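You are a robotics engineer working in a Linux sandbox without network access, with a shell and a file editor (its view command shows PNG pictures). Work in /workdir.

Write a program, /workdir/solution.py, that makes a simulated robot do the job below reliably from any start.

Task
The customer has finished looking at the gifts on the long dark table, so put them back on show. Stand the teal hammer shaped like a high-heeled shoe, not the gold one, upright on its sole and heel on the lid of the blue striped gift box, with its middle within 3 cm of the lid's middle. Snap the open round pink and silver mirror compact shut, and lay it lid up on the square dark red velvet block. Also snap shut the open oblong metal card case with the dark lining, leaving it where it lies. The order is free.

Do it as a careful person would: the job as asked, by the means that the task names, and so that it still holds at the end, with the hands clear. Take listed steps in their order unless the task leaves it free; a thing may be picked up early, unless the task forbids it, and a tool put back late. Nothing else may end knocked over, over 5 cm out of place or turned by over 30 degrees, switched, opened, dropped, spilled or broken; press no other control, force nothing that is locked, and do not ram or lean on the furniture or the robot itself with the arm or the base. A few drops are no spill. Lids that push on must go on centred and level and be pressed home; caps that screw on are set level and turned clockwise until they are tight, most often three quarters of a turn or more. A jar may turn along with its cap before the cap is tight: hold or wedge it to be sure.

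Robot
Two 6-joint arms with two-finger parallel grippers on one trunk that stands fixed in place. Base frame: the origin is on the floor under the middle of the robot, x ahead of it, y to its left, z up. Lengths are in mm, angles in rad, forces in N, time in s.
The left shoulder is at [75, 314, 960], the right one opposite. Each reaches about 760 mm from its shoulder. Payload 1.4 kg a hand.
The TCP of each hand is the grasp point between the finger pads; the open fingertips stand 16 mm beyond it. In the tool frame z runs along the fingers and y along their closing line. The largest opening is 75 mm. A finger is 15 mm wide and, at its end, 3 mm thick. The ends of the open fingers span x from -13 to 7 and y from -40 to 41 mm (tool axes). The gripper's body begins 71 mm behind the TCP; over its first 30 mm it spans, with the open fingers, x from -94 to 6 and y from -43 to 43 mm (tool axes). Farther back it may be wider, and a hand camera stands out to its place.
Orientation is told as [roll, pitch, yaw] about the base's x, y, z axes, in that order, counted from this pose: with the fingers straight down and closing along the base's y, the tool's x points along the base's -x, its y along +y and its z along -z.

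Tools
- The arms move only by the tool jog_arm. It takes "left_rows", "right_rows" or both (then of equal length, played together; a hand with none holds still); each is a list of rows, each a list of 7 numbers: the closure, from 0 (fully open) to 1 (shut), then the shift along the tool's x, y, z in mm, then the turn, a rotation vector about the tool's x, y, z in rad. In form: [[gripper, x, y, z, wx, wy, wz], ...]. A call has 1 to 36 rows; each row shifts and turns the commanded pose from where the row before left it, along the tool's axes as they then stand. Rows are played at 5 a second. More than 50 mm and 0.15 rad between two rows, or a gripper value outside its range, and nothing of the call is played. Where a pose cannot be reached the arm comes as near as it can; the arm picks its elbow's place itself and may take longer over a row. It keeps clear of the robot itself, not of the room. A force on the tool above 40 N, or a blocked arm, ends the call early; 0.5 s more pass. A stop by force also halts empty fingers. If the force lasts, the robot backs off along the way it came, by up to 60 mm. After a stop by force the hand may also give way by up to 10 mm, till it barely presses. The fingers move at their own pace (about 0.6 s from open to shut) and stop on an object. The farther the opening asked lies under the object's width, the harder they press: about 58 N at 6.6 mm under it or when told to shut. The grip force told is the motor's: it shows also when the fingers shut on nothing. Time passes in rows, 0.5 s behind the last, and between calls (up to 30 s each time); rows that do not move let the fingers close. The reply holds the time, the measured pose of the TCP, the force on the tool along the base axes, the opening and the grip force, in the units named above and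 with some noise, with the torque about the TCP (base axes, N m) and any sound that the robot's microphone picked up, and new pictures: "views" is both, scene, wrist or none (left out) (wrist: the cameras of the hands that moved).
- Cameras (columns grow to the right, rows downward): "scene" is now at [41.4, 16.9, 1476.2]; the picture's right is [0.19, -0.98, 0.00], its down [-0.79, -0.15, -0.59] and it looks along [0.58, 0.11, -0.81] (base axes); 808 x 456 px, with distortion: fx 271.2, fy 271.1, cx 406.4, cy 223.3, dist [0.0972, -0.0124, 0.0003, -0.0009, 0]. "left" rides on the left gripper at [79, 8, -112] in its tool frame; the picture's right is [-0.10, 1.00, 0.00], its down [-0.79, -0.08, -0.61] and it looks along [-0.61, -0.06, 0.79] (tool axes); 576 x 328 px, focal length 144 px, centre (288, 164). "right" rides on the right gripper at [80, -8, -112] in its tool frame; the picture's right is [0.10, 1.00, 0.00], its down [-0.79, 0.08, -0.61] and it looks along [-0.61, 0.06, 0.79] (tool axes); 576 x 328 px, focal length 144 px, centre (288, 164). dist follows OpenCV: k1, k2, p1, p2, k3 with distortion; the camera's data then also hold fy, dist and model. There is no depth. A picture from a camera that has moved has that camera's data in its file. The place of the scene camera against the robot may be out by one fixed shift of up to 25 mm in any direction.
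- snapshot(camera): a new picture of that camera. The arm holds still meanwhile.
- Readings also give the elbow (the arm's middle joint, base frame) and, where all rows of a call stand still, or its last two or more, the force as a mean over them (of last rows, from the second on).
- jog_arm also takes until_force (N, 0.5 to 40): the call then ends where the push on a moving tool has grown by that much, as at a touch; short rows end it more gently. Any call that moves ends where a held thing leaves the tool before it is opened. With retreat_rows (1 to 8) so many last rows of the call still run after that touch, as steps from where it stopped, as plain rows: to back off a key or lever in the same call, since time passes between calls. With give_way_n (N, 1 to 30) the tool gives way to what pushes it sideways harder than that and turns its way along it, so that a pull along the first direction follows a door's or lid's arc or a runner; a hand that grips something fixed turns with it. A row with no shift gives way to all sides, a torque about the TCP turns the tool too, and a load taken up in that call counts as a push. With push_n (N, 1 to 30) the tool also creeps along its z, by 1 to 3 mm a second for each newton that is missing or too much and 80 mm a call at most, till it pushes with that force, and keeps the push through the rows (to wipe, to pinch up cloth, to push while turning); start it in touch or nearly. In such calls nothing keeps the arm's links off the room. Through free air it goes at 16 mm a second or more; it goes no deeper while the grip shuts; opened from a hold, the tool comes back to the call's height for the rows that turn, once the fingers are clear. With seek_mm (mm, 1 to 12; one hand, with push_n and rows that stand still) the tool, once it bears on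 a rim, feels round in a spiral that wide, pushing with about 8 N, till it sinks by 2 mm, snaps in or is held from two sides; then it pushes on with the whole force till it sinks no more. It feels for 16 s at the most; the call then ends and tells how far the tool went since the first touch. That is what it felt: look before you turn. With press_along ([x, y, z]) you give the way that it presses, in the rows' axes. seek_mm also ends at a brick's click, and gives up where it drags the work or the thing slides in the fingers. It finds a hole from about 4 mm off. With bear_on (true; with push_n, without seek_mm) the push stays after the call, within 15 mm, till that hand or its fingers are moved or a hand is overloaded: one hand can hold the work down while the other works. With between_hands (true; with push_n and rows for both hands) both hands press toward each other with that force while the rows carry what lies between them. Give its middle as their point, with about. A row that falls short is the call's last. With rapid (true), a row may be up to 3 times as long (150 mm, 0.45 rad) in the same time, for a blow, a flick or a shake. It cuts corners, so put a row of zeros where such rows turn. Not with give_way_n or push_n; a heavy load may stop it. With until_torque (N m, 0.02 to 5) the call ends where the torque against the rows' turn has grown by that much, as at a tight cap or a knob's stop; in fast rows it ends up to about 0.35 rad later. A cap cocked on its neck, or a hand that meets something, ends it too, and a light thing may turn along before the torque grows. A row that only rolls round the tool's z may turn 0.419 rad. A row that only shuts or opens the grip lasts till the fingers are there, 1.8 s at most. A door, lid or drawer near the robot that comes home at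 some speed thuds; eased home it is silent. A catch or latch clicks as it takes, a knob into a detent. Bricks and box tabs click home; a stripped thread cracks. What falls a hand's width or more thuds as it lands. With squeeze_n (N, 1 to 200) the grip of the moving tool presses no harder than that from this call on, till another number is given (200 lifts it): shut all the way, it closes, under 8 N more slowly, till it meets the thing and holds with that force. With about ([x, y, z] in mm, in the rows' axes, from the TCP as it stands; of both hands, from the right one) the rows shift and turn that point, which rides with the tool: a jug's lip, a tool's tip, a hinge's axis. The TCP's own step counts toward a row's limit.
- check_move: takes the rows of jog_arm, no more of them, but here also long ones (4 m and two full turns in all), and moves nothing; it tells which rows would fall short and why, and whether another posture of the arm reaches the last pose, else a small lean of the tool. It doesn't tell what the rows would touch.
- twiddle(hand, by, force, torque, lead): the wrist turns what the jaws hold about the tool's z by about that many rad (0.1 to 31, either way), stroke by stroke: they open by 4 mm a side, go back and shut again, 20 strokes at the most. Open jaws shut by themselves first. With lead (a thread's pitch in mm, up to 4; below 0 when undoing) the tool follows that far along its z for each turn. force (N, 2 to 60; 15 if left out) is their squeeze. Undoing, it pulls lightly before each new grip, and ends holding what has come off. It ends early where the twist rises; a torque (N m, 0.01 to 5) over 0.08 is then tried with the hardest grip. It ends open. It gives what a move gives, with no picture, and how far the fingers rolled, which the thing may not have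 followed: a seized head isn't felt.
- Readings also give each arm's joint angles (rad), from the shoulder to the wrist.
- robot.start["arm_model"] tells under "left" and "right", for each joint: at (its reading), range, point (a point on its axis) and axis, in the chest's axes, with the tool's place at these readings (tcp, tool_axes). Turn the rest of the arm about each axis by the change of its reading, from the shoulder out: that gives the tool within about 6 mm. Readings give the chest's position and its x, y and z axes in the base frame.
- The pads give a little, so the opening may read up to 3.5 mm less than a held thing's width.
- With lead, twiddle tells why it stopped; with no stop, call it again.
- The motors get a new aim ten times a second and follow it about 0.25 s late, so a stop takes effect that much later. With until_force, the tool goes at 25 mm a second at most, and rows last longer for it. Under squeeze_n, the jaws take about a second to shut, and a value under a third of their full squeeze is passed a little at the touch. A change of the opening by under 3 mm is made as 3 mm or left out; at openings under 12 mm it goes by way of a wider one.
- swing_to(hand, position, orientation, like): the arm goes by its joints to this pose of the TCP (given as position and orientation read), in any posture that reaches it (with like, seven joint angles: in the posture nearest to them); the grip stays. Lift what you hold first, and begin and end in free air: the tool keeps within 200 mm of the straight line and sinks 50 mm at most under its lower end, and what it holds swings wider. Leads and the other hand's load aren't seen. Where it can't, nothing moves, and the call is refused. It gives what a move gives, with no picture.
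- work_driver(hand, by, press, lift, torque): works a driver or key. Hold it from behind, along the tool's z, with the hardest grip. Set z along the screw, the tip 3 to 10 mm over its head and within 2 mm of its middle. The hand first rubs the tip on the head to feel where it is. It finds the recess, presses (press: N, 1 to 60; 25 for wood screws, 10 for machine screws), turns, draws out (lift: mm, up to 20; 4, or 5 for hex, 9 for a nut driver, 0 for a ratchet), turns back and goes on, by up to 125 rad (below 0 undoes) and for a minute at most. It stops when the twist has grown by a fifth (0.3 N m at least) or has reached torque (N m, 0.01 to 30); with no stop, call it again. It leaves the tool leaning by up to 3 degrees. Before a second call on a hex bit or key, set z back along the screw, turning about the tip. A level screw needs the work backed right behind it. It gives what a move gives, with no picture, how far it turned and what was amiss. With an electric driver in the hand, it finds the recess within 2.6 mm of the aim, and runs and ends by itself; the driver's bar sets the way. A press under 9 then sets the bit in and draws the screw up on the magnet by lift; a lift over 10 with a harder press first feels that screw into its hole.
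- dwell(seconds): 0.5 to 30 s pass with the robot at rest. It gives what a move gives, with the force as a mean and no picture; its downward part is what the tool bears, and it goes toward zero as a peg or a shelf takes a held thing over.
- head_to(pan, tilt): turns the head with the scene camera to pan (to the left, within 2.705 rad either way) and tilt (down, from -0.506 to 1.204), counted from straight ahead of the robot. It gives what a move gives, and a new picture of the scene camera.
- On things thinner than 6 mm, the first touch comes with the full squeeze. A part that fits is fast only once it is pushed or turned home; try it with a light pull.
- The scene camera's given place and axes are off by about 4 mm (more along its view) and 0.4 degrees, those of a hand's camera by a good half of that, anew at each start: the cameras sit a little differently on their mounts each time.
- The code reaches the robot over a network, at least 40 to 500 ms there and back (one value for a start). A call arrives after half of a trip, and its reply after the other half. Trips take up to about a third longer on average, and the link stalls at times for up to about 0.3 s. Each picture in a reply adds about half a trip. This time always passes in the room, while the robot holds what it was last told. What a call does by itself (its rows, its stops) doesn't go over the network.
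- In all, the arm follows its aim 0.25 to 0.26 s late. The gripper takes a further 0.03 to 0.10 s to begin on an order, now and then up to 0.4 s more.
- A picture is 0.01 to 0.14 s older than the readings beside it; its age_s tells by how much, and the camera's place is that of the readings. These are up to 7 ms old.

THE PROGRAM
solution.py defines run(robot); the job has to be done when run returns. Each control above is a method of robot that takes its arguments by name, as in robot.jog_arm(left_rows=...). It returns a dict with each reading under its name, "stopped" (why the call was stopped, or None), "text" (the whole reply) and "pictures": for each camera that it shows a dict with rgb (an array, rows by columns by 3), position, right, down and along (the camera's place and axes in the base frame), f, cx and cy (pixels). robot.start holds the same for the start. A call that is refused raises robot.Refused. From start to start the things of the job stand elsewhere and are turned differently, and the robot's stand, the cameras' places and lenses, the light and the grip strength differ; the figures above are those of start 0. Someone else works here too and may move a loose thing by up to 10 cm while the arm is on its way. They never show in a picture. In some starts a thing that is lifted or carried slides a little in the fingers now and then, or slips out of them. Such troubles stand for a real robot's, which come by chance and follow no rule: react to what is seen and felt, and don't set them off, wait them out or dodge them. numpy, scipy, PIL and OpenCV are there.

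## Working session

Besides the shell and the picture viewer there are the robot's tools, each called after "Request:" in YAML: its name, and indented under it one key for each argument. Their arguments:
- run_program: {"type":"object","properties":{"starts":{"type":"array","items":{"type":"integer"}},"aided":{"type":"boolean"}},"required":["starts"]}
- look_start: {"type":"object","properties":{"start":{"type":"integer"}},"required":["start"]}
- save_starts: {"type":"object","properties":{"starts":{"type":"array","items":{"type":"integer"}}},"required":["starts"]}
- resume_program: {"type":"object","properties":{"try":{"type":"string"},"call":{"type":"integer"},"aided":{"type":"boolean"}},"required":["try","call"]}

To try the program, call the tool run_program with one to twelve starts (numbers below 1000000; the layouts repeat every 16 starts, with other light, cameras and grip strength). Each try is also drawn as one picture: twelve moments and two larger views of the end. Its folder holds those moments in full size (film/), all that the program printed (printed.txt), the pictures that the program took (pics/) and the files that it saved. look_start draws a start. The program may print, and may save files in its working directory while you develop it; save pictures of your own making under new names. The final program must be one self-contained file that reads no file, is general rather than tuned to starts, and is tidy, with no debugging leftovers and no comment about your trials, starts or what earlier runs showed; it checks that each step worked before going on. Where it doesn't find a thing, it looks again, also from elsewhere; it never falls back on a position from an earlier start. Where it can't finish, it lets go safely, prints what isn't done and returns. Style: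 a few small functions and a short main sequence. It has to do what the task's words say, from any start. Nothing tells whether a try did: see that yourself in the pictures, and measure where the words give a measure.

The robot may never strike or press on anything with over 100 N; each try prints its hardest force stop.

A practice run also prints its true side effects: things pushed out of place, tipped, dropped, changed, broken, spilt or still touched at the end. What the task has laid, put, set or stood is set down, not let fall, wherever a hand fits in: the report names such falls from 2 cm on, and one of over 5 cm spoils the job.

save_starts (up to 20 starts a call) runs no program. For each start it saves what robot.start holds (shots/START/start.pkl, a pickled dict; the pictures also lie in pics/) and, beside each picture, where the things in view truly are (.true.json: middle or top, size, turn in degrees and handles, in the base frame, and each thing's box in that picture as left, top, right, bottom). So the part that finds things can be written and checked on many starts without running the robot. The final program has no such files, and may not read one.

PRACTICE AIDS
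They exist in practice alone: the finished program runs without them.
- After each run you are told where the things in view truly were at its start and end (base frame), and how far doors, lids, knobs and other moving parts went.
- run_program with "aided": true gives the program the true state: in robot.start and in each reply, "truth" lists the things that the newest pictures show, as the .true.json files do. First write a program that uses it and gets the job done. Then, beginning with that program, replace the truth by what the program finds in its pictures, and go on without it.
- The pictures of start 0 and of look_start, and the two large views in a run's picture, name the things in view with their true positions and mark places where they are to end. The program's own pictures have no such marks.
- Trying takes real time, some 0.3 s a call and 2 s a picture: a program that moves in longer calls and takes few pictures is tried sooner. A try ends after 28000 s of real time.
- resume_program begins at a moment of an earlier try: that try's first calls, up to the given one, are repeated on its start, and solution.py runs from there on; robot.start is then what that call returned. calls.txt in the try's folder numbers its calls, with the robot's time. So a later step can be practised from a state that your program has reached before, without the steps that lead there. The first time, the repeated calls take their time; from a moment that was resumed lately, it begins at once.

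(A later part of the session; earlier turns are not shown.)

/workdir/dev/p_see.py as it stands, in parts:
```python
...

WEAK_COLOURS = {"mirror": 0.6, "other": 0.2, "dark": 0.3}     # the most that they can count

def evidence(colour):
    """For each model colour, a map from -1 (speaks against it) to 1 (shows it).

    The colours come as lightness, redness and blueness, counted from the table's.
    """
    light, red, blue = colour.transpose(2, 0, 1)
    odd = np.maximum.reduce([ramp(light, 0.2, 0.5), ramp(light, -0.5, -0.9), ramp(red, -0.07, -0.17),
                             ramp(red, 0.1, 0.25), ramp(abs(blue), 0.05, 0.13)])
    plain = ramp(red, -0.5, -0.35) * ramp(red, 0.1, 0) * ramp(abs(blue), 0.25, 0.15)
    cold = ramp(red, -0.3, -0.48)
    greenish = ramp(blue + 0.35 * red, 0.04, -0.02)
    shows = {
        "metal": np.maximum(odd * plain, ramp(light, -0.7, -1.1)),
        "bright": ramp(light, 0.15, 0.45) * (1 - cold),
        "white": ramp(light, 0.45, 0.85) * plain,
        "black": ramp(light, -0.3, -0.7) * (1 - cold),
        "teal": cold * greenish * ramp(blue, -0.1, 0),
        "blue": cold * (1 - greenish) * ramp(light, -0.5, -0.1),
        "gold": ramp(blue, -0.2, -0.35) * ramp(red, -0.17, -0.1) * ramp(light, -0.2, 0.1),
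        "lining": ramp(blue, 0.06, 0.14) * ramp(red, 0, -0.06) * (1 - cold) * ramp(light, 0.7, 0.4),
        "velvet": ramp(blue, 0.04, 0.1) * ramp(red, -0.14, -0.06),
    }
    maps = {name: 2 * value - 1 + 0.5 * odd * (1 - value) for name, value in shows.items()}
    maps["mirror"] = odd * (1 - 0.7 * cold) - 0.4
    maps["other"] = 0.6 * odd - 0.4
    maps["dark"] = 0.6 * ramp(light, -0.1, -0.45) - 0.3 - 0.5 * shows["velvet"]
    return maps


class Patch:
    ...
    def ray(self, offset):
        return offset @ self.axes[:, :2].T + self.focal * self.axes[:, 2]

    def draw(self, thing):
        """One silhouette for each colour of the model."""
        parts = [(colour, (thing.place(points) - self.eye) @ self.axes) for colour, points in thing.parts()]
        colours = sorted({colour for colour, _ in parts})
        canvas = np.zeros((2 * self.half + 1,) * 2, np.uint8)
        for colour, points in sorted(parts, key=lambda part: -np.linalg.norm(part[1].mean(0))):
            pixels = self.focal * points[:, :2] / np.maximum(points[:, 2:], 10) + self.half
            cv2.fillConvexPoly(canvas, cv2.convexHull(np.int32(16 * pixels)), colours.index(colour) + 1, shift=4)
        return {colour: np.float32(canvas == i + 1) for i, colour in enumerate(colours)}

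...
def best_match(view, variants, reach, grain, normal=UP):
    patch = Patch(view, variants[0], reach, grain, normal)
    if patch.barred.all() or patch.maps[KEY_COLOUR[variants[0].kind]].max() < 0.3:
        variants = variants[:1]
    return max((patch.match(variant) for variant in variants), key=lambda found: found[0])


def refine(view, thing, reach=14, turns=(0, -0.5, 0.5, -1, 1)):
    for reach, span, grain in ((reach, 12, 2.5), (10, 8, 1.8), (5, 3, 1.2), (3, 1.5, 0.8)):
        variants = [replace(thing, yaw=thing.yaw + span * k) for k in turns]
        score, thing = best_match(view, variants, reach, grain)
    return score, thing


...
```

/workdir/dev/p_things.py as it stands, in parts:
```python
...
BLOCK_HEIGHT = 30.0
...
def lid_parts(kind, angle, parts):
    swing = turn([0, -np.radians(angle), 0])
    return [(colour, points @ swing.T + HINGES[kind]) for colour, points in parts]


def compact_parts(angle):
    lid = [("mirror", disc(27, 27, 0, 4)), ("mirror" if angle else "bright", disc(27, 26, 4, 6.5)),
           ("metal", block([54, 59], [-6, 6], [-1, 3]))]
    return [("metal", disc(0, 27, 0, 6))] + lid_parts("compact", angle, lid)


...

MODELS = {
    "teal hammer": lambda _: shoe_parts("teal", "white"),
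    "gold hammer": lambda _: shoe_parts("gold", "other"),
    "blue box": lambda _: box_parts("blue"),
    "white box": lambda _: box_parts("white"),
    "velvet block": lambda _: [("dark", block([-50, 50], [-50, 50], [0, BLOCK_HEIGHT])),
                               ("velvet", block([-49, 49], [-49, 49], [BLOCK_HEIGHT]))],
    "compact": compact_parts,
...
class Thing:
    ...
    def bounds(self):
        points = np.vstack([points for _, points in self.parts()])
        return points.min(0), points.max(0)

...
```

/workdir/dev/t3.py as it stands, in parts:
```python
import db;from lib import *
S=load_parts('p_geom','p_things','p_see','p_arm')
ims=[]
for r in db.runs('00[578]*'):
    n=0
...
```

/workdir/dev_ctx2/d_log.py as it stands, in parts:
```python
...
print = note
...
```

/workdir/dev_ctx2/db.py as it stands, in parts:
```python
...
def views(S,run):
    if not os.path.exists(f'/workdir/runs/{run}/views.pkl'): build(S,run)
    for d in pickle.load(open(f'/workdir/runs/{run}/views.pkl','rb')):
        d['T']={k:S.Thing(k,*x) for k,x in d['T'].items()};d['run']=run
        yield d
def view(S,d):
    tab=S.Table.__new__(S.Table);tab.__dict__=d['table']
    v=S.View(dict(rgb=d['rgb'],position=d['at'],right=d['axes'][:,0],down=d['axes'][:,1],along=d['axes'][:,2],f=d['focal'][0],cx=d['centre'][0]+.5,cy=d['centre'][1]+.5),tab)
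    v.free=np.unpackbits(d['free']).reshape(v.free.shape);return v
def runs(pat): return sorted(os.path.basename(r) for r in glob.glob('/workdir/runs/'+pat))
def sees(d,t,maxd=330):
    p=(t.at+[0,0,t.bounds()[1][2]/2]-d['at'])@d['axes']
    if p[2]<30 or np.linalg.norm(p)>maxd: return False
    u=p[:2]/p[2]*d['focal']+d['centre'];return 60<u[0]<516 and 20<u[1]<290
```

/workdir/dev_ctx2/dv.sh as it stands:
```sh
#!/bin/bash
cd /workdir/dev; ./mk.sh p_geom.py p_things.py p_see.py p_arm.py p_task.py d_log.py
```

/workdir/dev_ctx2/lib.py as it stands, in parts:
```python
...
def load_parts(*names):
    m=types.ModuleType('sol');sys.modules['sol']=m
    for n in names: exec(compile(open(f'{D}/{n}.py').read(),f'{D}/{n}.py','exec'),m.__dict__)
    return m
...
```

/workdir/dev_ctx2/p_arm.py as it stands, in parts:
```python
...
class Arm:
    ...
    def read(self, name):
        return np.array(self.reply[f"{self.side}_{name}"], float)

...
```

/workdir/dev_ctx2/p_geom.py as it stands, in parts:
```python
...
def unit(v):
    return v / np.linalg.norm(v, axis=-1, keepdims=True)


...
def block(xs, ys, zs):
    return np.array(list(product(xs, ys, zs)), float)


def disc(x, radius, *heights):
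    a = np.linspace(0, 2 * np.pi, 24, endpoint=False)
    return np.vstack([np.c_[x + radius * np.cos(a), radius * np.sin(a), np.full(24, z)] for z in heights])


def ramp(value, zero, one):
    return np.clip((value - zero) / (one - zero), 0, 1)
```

View /workdir/v/a.png

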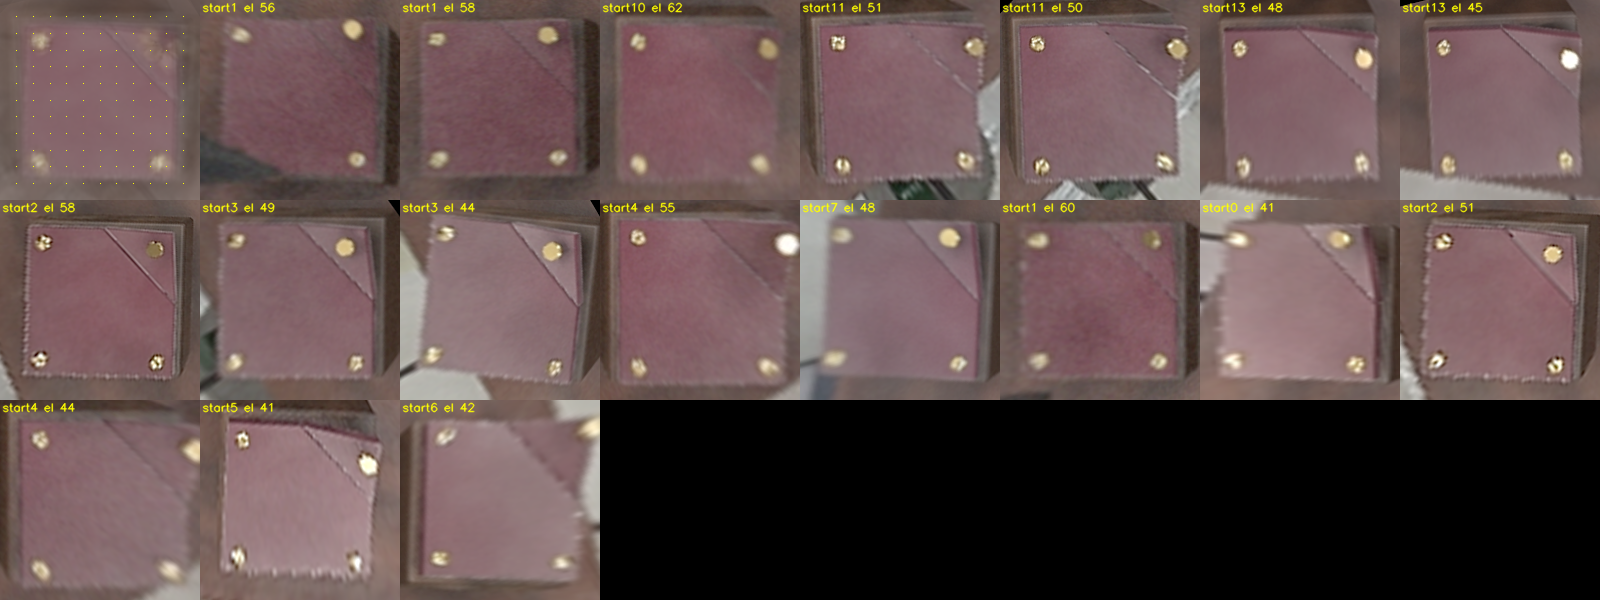

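```bash
cd /workdir/dev && python3 - <<'E'
s=open('p_things.py').read()
s=s.replace('''    lid = [("mirror", disc(27, 27, 0, 4)), ("mirror" if angle else "bright", disc(27, 26, 4, 6.5)),
           ("metal", block([54, 59], [-6, 6], [-1, 3]))]
    return [("metal", disc(0, 27, 0, 6))] + lid_parts("compact", angle, lid)''','''    lid = [("mirror", disc(27, 27, 0, 5)), ("mirror" if angle else "bright", disc(27, 25.5, 5, 7)),
           ("metal", block([54, 59], [-6, 6], [-1, 3]))]
    return [("other", disc(0, 27, 0, 5)), ("metal" if angle else "other", disc(0, 27, 6))] + lid_parts("compact", angle, lid)''')
s=s.replace('''MODELS = {''','''def velvet_parts():
    """The velvet has come up at the corner toward +x and +y, and its tack with it."""
    flap = np.array([[0, 46, 31], [46, 0, 31], [46, 46, 39.0]])
    tacks = [disc(0, 4.2, 32) + corner for corner in block([-36.5, 36.5], [-36.5, 36.5], [0])[:3]]
    return ([("dark", block([-50, 50], [-50, 50], [0, 29])), ("velvet", block([-46, 46], [-46, 46], [BLOCK_HEIGHT])),
             ("velvet", flap)] + [("tack", tack) for tack in tacks + [disc(0, 5.7, 38) + [35, 35, 0]]])


MODELS = {''')
s=s.replace('''lambda _: [("dark", block([-50, 50], [-50, 50], [0, BLOCK_HEIGHT])),
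                               ("velvet", block([-49, 49], [-49, 49], [BLOCK_HEIGHT]))],''','lambda _: velvet_parts(),')
open('p_things.py','w').write(s)
s=open('p_see.py').read()
s=s.replace('''    maps["mirror"] =''','''    maps["tack"] = 2 * np.maximum(ramp(blue, 0.04, -0.04), ramp(light, 0.7, 1.0)) - 1
    maps["mirror"] =''')
s=s.replace('''        for colour, points in sorted(parts, key=lambda part: -np.linalg.norm(part[1].mean(0))):''','''        for colour, points in sorted(parts, key=lambda part: (part[0] in INLAYS, -np.linalg.norm(part[1].mean(0)))):''')
s=s.replace('''WEAK_COLOURS = {''','''INLAYS = ("tack",)                                            # drawn over everything else
WEAK_COLOURS = {''')
open('p_see.py','w').write(s)
E
cat > t4.py <<'E'
import db;from lib import *
S=load_parts('p_geom','p_things','p_see','p_arm')
for r in db.runs('00[578]*'):
    for d in db.views(S,r):
        t=d['T'].get('velvet block');c=d['T'].get('compact')
        if t and db.sees(d,t,290) and not 5<d['width']<56 and c.at[2]<770:
            v=db.view(S,d);ray=S.unit(t.at-v.at)
            if ray[2]>-.5: continue
            F=[S.refine(v,S.replace(t,yaw=t.yaw+k),25) for k in(0,90,180,270)]
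            if F[0][1].shown>.9: print(r,d['i'],'el %.0f d %.0f fit %.2f'%(np.degrees(np.arcsin(-ray[2])),np.linalg.norm(t.at-v.at),F[0][1].fit),[int(f[0]-F[0][0]) for f in F[1:]],(F[0][1].at-t.at).round()[:2])
E
python3 t4.py; grep -h "touch\|table\|down" ../runs/00[78]*/trace.txt | tr '\n' ';' | cut -c1-2500
```

```text
005_start1 9 el 56 d 270 fit 0.82 [-286, -147, -258] [1. 3.]
005_start1 11 el 58 d 265 fit 0.79 [-331, -184, -210] [-1.  5.]
005_start1 12 el 63 d 297 fit 0.73 [-167, -122, -129] [3. 0.]
005_start1 13 el 64 d 244 fit 0.76 [-287, -162, -211] [4. 0.]
005_start10 9 el 45 d 301 fit 0.81 [-390, -473, -483] [6. 4.]
005_start10 12 el 62 d 298 fit 0.75 [-263, -81, -107] [4. 0.]
005_start10 13 el 62 d 239 fit 0.79 [-378, -117, -227] [ 4. -0.]
005_start11 9 el 40 d 270 fit 0.79 [-512, -436, -364] [ 3. -0.]
005_start11 12 el 51 d 268 fit 0.80 [-536, -358, -376] [ 2. -5.]
005_start11 13 el 50 d 219 fit 0.79 [-674, -451, -380] [ 1. -5.]
005_start13 8 el 41 d 295 fit 0.74 [-842, -533, -515] [-6.  3.]
005_start13 12 el 48 d 257 fit 0.72 [-647, -392, -572] [-2.  0.]
005_start13 13 el 45 d 207 fit 0.65 [-380, -344, -373] [-3. -1.]
005_start2 12 el 59 d 291 fit 0.53 [-597, -258, -520] [-21.  -3.]
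005_start2 13 el 58 d 229 fit 0.74 [-558, -574, -786] [-0. -2.]
005_start3 12 el 49 d 265 fit 0.77 [-643, -525, -558] [ 1. -2.]
005_start3 13 el 44 d 202 fit 0.75 [-645, -573, -850] [ 0. -2.]
005_start4 12 el 56 d 282 fit 0.72 [-364, 53, 11] [19.  8.]
005_start4 13 el 55 d 224 fit 0.75 [-359, 144, 66] [11.  7.]
005_start7 12 el 51 d 273 fit 0.76 [-417, -364, -364] [-1.  2.]
005_start7 13 el 48 d 214 fit 0.78 [-517, -489, -535] [-0.  0.]
007_start1 58 el 60 d 244 fit 0.76 [-260, -316, -297] [ 4. -1.]
008_start0 73 el 41 d 262 fit 0.73 [-435, -458, -436] [2. 1.]
008_start2 134 el 51 d 249 fit 0.75 [-855, -725, -785] [-3.  0.]
008_start3 145 el 31 d 285 fit 0.41 [-390, -406, -425] [-2. -1.]
008_start3 148 el 32 d 285 fit 0.42 [-309, -400, -292] [-1. -1.]
008_start3 151 el 31 d 288 fit 0.62 [-591, -589, -507] [ 1. -5.]
008_start4 133 el 44 d 248 fit 0.75 [-586, -185, -93] [9. 7.]
008_start5 60 el 41 d 259 fit 0.66 [-364, -379, -425] [ 0. -5.]
008_start6 53 el 42 d 259 fit 0.76 [-321, -418, -307] [ 6. -1.]
24 touch case [-0.4 -0.8  0.4] click;50 touch compact [ 0.  -0.7  8.9] click;88 down True [0.6 0.2 4.1] 52.7;124 down True [ 0.9 -0.5  0. ] 27.2;25 touch case 63.2 ;43 touch case 80.0 ;65 touch compact 1.0 click;89 table 2.0;106 down 5.0 [6. 4. 6.] 52.1;152 down 10.6 [ 3.6 -3.9 11.7] 26.4;25 touch case -4.7 ;45 touch case -5.1 ;64 touch case -4.7 ;84 touch case -4.8 ;106 touch case -4.6 ;126 touch compact 0.2 click;150 table -1.9;167 down -1.2 [ 3.2  1.  -0.8] 52.5;23 touch case -0.0 ;41 touch case 0.9 ;58 touch case 1.0 ;77 touch case 0.2 ;95 touch case 0.7 ;116 touch compact -4.8 ;137 touch compact 0.2 click;166 table -1.0;186 table -1.3;205 table -1.2;224 table -1.0;23 touch case 7.9 ;42 touch case 8.1 ;63 touch case 8.5 ;83 touch case 8.0 ;102 touch case 8.2 ;124 touch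 compact 1.4 click;150 table 8.8;167 down 15.8 [ 8.   1.6 16.7] 51.7;211 down 6.0 [ 3.8 -3.4  7.2] 25.8;29 touch case -10.0 ;51 touch compact 0.8 click;76 table 0.2;95 table 0.3;115 table -0.1;134 table 0.2;24 touch compact -4.8 ;45 touch compact 1.0 click;70 table 3.1;86 down 4.2 [ 3.4 -0.7  5.2] 52.6;129 down 0.0 [ 3.  -0.7  0.8] 27.4;
```

```bash
cd /workdir/dev && cat > t5.py <<'E'
import db;from lib import *
S=load_parts('p_geom','p_things','p_see','p_arm')
def afloat(view,thing):
    for reach,span,grain in((8,16,1.8),(5,8,1.2),(3,4,.8),(2,2,.6)):
        ray=S.unit(thing.at+S.UP*thing.bounds()[1]/2-view.at)
        V=[S.replace(thing,at=thing.at+ray*span*k,yaw=thing.yaw+span*j/4) for k in(0,-.5,.5,-1,1) for j in(0,-1,1)]
        sc,thing=S.best_match(view,V,reach,grain,ray)
    return sc,thing
for r in db.runs('00[578]*'):
    print(r,end=' ')
    for d in db.views(S,r):
      for kind in('velvet block','blue box','case'):
        t=d['T'].get(kind);c=d['T'].get('compact');h=d['T'].get('teal hammer')
        if t and db.sees(d,t,300) and not 5<d['width']<56 and (kind!='velvet block' or c.at[2]<770) and (kind!='blue box' or h.at[2]<770) and t.lid in(0,100):
            v=db.view(S,d);ray=S.unit(t.at-v.at)
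            if ray[2]>-.5: continue
            f=S.refine(v,t,25)[1]
            if f.shown<.9 or f.fit<.3: continue
            g=afloat(v,f)[1]
            print(f"| {d['side'][0]}{d['i']} {kind[:4]}",*(f.at-t.at).round().astype(int)[:2],'>',*(g.at-t.at).round().astype(int),'%.2f'%g.fit,end=' ')
    print()
E
time python3 t5.py
```

```text
005_start1 | r8 velv 0 3 > -1 3 3 0.79 | r9 velv 1 3 > 0 3 2 0.81 | r10 case 2 6 > 1 6 0 0.42 | r11 velv -1 5 > -2 5 1 0.79 | r12 velv 3 0 > 3 0 1 0.73 | r13 velv 4 0 > 4 0 0 0.76 | l20 blue 1 2 > 2 1 -2 0.77 | l21 case 1 2 > 0 2 2 0.89 | l22 case 1 3 > 1 3 1 0.88 | l23 case 1 3 > 1 3 0 0.86 
005_start10 | r8 case 2 9 > 1 8 0 0.62 | r9 velv 6 4 > 2 8 5 0.80 | r9 case 2 8 > 3 7 0 0.59 | r12 velv 4 0 > 3 0 4 0.73 | r13 velv 4 0 > 3 -1 3 0.77 | l19 blue 4 -7 > 7 -9 -3 0.81 | l19 case 5 -11 > 4 -9 3 0.56 | l20 case 15 -25 > 9 -34 -8 0.44 | l21 case -33 15 > -37 11 -24 0.76 | l22 case 2 -9 > 2 -10 -1 0.78 
005_start11 | r9 velv 3 0 > 0 2 2 0.78 | r12 velv 2 -5 > -1 -5 3 0.79 | r13 velv 1 -5 > 0 -5 1 0.79 | l20 blue 9 -15 > 3 -9 6 0.78 | l21 case 2 -10 > 0 -9 10 0.89 | l22 case 6 -10 > 4 -8 8 0.89 | l23 case 6 -6 > 4 -7 6 0.85 
005_start13 | r8 velv -6 3 > -1 2 -3 0.78 | r8 case 0 0 > 3 8 -6 0.43 | r12 velv -2 0 > 1 1 -4 0.76 | r13 velv -3 -1 > 2 1 -5 0.74 | l16 case 27 -27 > 20 -9 22 0.43 | l17 blue 22 -8 > 11 -10 7 0.74 | l19 blue 35 -16 > 13 -14 21 0.73 | l21 case 2 -10 > -2 -8 10 0.86 | l22 case 4 -7 > 2 -7 8 0.87 | l23 case 4 -8 > 1 -9 7 0.84 
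005_start2 | r12 velv -21 -3 > -14 -2 -21 0.80 | r13 velv 0 -2 > 2 0 -3 0.80 | l20 blue 10 6 > 13 -1 -7 0.78 | l21 case 7 7 > 8 6 -3 0.87 | l22 case 9 6 > 10 5 -2 0.87 | l23 case 7 10 > 10 9 -5 0.84 
005_start3 | r12 velv 1 -2 > -1 -2 2 0.77 | r13 velv 0 -2 > 1 -2 -1 0.76 | l16 blue 2 2 > 3 1 -1 0.81 | l19 case 2 3 > 2 3 0 0.86 | l20 blue 7 3 > 7 3 0 0.74 | l20 case 5 4 > 5 4 -1 0.81 | l21 case 2 3 > 3 3 -1 0.81 
005_start4 | r10 case 1 15 > 1 16 -1 0.57 | r12 velv 19 8 > 7 5 19 0.75 | r13 velv 11 7 > 4 5 10 0.77 | l16 blue 9 -10 > 4 -2 6 0.76 | l18 blue 17 -11 > 5 -6 7 0.76 | l19 case 2 -7 > 1 -6 2 0.88 | l20 case 1 -4 > 2 -4 1 0.87 | l21 case 4 -3 > 4 -3 -1 0.83 
005_start7 | r10 case -4 13 > -5 9 2 0.46 | r12 velv -1 2 > -4 1 3 0.74 | r13 velv 0 0 > -2 0 1 0.77 | l20 blue 0 -1 > -1 0 2 0.77 | l21 case -2 -1 > -3 -1 4 0.87 | l22 case -1 0 > -3 0 4 0.86 | l23 case 0 -2 > -1 -2 2 0.84 
007_start1 | l11 case 1 3 > 1 3 1 0.89 | l29 case 2 4 > 1 4 3 0.73 | r58 velv 4 -1 > 4 -1 0 0.76 | l99 blue 1 0 > 3 0 -3 0.71 
008_start0 | r73 velv 2 1 > 2 1 0 0.73 
008_start2 | r134 velv -3 0 > -1 1 -2 0.77 | l180 blue 4 5 > 11 3 -7 0.73 | l190 blue 6 7 > 11 1 -9 0.82 
008_start3 | r145 velv -2 -1 > 6 -1 -5 0.43 | r148 velv -1 -1 > 6 -2 -5 0.45 | r151 velv 1 -5 > 5 -3 -2 0.63 | l239 blue 5 -1 > 3 -1 1 0.72 
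008_start4 | r133 velv 9 7 > -3 3 12 0.74 | r133 case 5 31 > 2 10 10 0.51 | l180 blue 15 -16 > 2 -5 8 0.70 | l183 blue 10 -16 > 4 -2 6 0.73 
008_start5 | r60 velv 0 -5 > 8 -3 -6 0.77 | l144 blue -4 7 > 4 5 -10 0.67 
008_start6 | r10 case 4 5 > 5 8 -2 0.36 | r53 velv 6 -1 > 3 -2 2 0.75 | l102 blue 8 -5 > 3 -4 4 0.74 
real	0m53.227s
user	0m53.025s
sys	0m0.516s
```

```bash
cd /workdir/dev && sed -e "s/for kind in('velvet block','blue box','case')/for kind in('teal hammer','compact')/" -e "s/f.fit<.3/f.fit<.45/" -e "s/{kind\[:4\]}\"/{kind[:1]}{'o' if t.lid else ''}\"/" -e "s/print(f\"\(.*\)\",\*(f.at-t.at).round().astype(int)\[:2\],'>',/print(f\"\1\",/" t5.py > t6.py && time python3 t6.py | cut -c1-420
```

```text
005_start1 | r8 co 1 1 6 0.83 | r9 co 1 2 4 0.86 | r10 co -1 3 10 0.88 | r11 co 0 3 5 0.72 | r12 co 4 -2 5 0.81 | r13 co 5 -1 4 0.81 | l16 t 1 -4 -4 0.71 | l17 t -1 -3 -3 0.73 | l18 t 0 -5 -3 0.76 
005_start10 | r8 co 0 5 11 0.85 | r9 co 2 5 7 0.85 | r10 co -1 7 14 0.78 | r11 co 1 1 12 0.82 | r12 co 2 -6 11 0.78 | l16 t 9 0 2 0.75 | l17 t 6 1 2 0.76 | l18 t 10 -6 4 0.79 | l22 t 3 -7 -7 0.77 
005_start11 | r8 co 1 1 7 0.88 | r9 co -1 0 6 0.88 | r10 co -3 4 6 0.71 | r11 co 6 1 7 0.83 | r12 co 0 -2 2 0.81 | l16 t 2 1 -2 0.72 | l17 t 1 2 1 0.72 
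005_start13 | r8 co -2 1 3 0.66 | r9 co 1 3 0 0.72 | r10 co -1 2 1 0.69 | r11 co -4 -1 1 0.79 | r12 co 2 0 0 0.80 | l16 t 19 -8 23 0.73 | l17 t 8 -7 5 0.76 | l18 t 1 -4 2 0.77 | l22 co -2 -2 14 0.71 | l23 t 1 -7 3 0.72 | l23 co -4 -5 11 0.77 
005_start2 | r8 co -3 1 6 0.84 | r9 co -1 2 3 0.89 | r10 co -2 3 6 0.87 | r11 co -2 -2 1 0.75 | l16 t 3 3 -13 0.73 | l17 t 8 7 -6 0.76 | l18 t 3 -4 -13 0.80 | l22 t 11 8 -8 0.77 
005_start3 | r8 co -1 0 7 0.83 | r9 co -1 -1 4 0.88 | r10 co -4 1 13 0.70 | r11 co 1 -3 3 0.87 
005_start4 | r8 co -2 6 8 0.85 | r9 co -2 6 8 0.83 | r10 co -5 11 8 0.84 | r11 co -1 3 12 0.74 | l16 t 2 -1 4 0.74 | l21 co 1 19 22 0.59 
005_start7 | r8 co -6 0 9 0.80 | r9 co -5 1 10 0.80 | r10 co -8 6 10 0.78 | r11 co -4 -5 16 0.85 | l16 t -1 -9 -3 0.75 | l17 t 0 -8 -1 0.73 | l18 t -2 -5 -6 0.77 | l23 co -4 4 8 0.81 
007_start1 | r36 co 2 2 3 0.79 | r55 c 5 6 -9 0.87 | r58 c 4 4 -5 0.90 | r61 c 5 7 -11 0.88 | r65 c 4 6 3 0.88 | r74 c 5 6 0 0.85 | r92 c 1 -1 8 0.85 | l102 t -1 -2 -4 0.74 | l106 t 2 -6 -5 0.78 
008_start0 | r54 co 1 1 0 0.86 | r70 c 6 3 -15 0.90 | r76 c 6 1 -15 0.88 | r80 c 7 4 -3 0.84 | r112 c -15 -7 15 0.58 | r115 c -7 -6 10 0.48 | r118 c -10 -13 15 0.63 | l128 t -2 4 2 0.71 | l132 t -4 3 7 0.75 | l135 t -6 2 7 0.85 | l159 t 1 -5 2 0.51 
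008_start2 | r114 co -2 1 3 0.90 | r131 c 4 0 -9 0.88 | r137 c 7 0 -15 0.91 | r141 c 2 1 -6 0.84 | r151 c 1 1 -6 0.82 | r173 c -5 0 3 0.83 | l183 t 7 2 -8 0.71 | l197 t 5 -2 -8 0.78 
008_start3 | r103 co -1 -1 7 0.79 | r142 c 3 -3 -5 0.89 | r154 c 4 -1 -4 0.89 | r158 c 3 0 -1 0.85 | r172 c 3 -1 -4 0.89 | r192 c 3 -2 -4 0.89 | r211 c 4 -1 -4 0.90 | l242 t 2 2 -2 0.72 | l253 t 2 1 -3 0.70 
008_start4 | r110 co -4 9 9 0.82 | r129 c 3 10 -5 0.84 | r136 c 1 12 -3 0.84 | r140 c 1 8 9 0.84 | r151 c -1 10 8 0.80 | r173 c -6 2 16 0.75 | l180 t -5 -5 8 0.75 | l183 t 2 -1 4 0.72 | l218 t -1 -4 9 0.59 
008_start5 | r40 co 4 -4 1 0.89 | r56 c 6 -3 -6 0.85 | r63 c 7 -4 -8 0.87 | r82 c 5 -3 -7 0.85 | r101 c 9 -2 -14 0.88 | r121 c 9 -3 -15 0.89 | l147 t 0 -2 -8 0.70 
008_start6 | r10 co 3 2 3 0.73 | r50 c 7 4 -2 0.87 | r53 c 8 5 -6 0.92 | r56 c 6 3 -2 0.86 | r60 c 10 5 0 0.86 | r71 c 9 5 0 0.80 | r92 c -13 -2 17 0.63 | r95 c -7 -4 15 0.84 | l106 t 1 0 -1 0.81 | l110 t 0 -4 3 0.86 | l135 t 5 -3 4 0.58 
real	1m34.626s
user	1m34.330s
sys	0m0.482s
```

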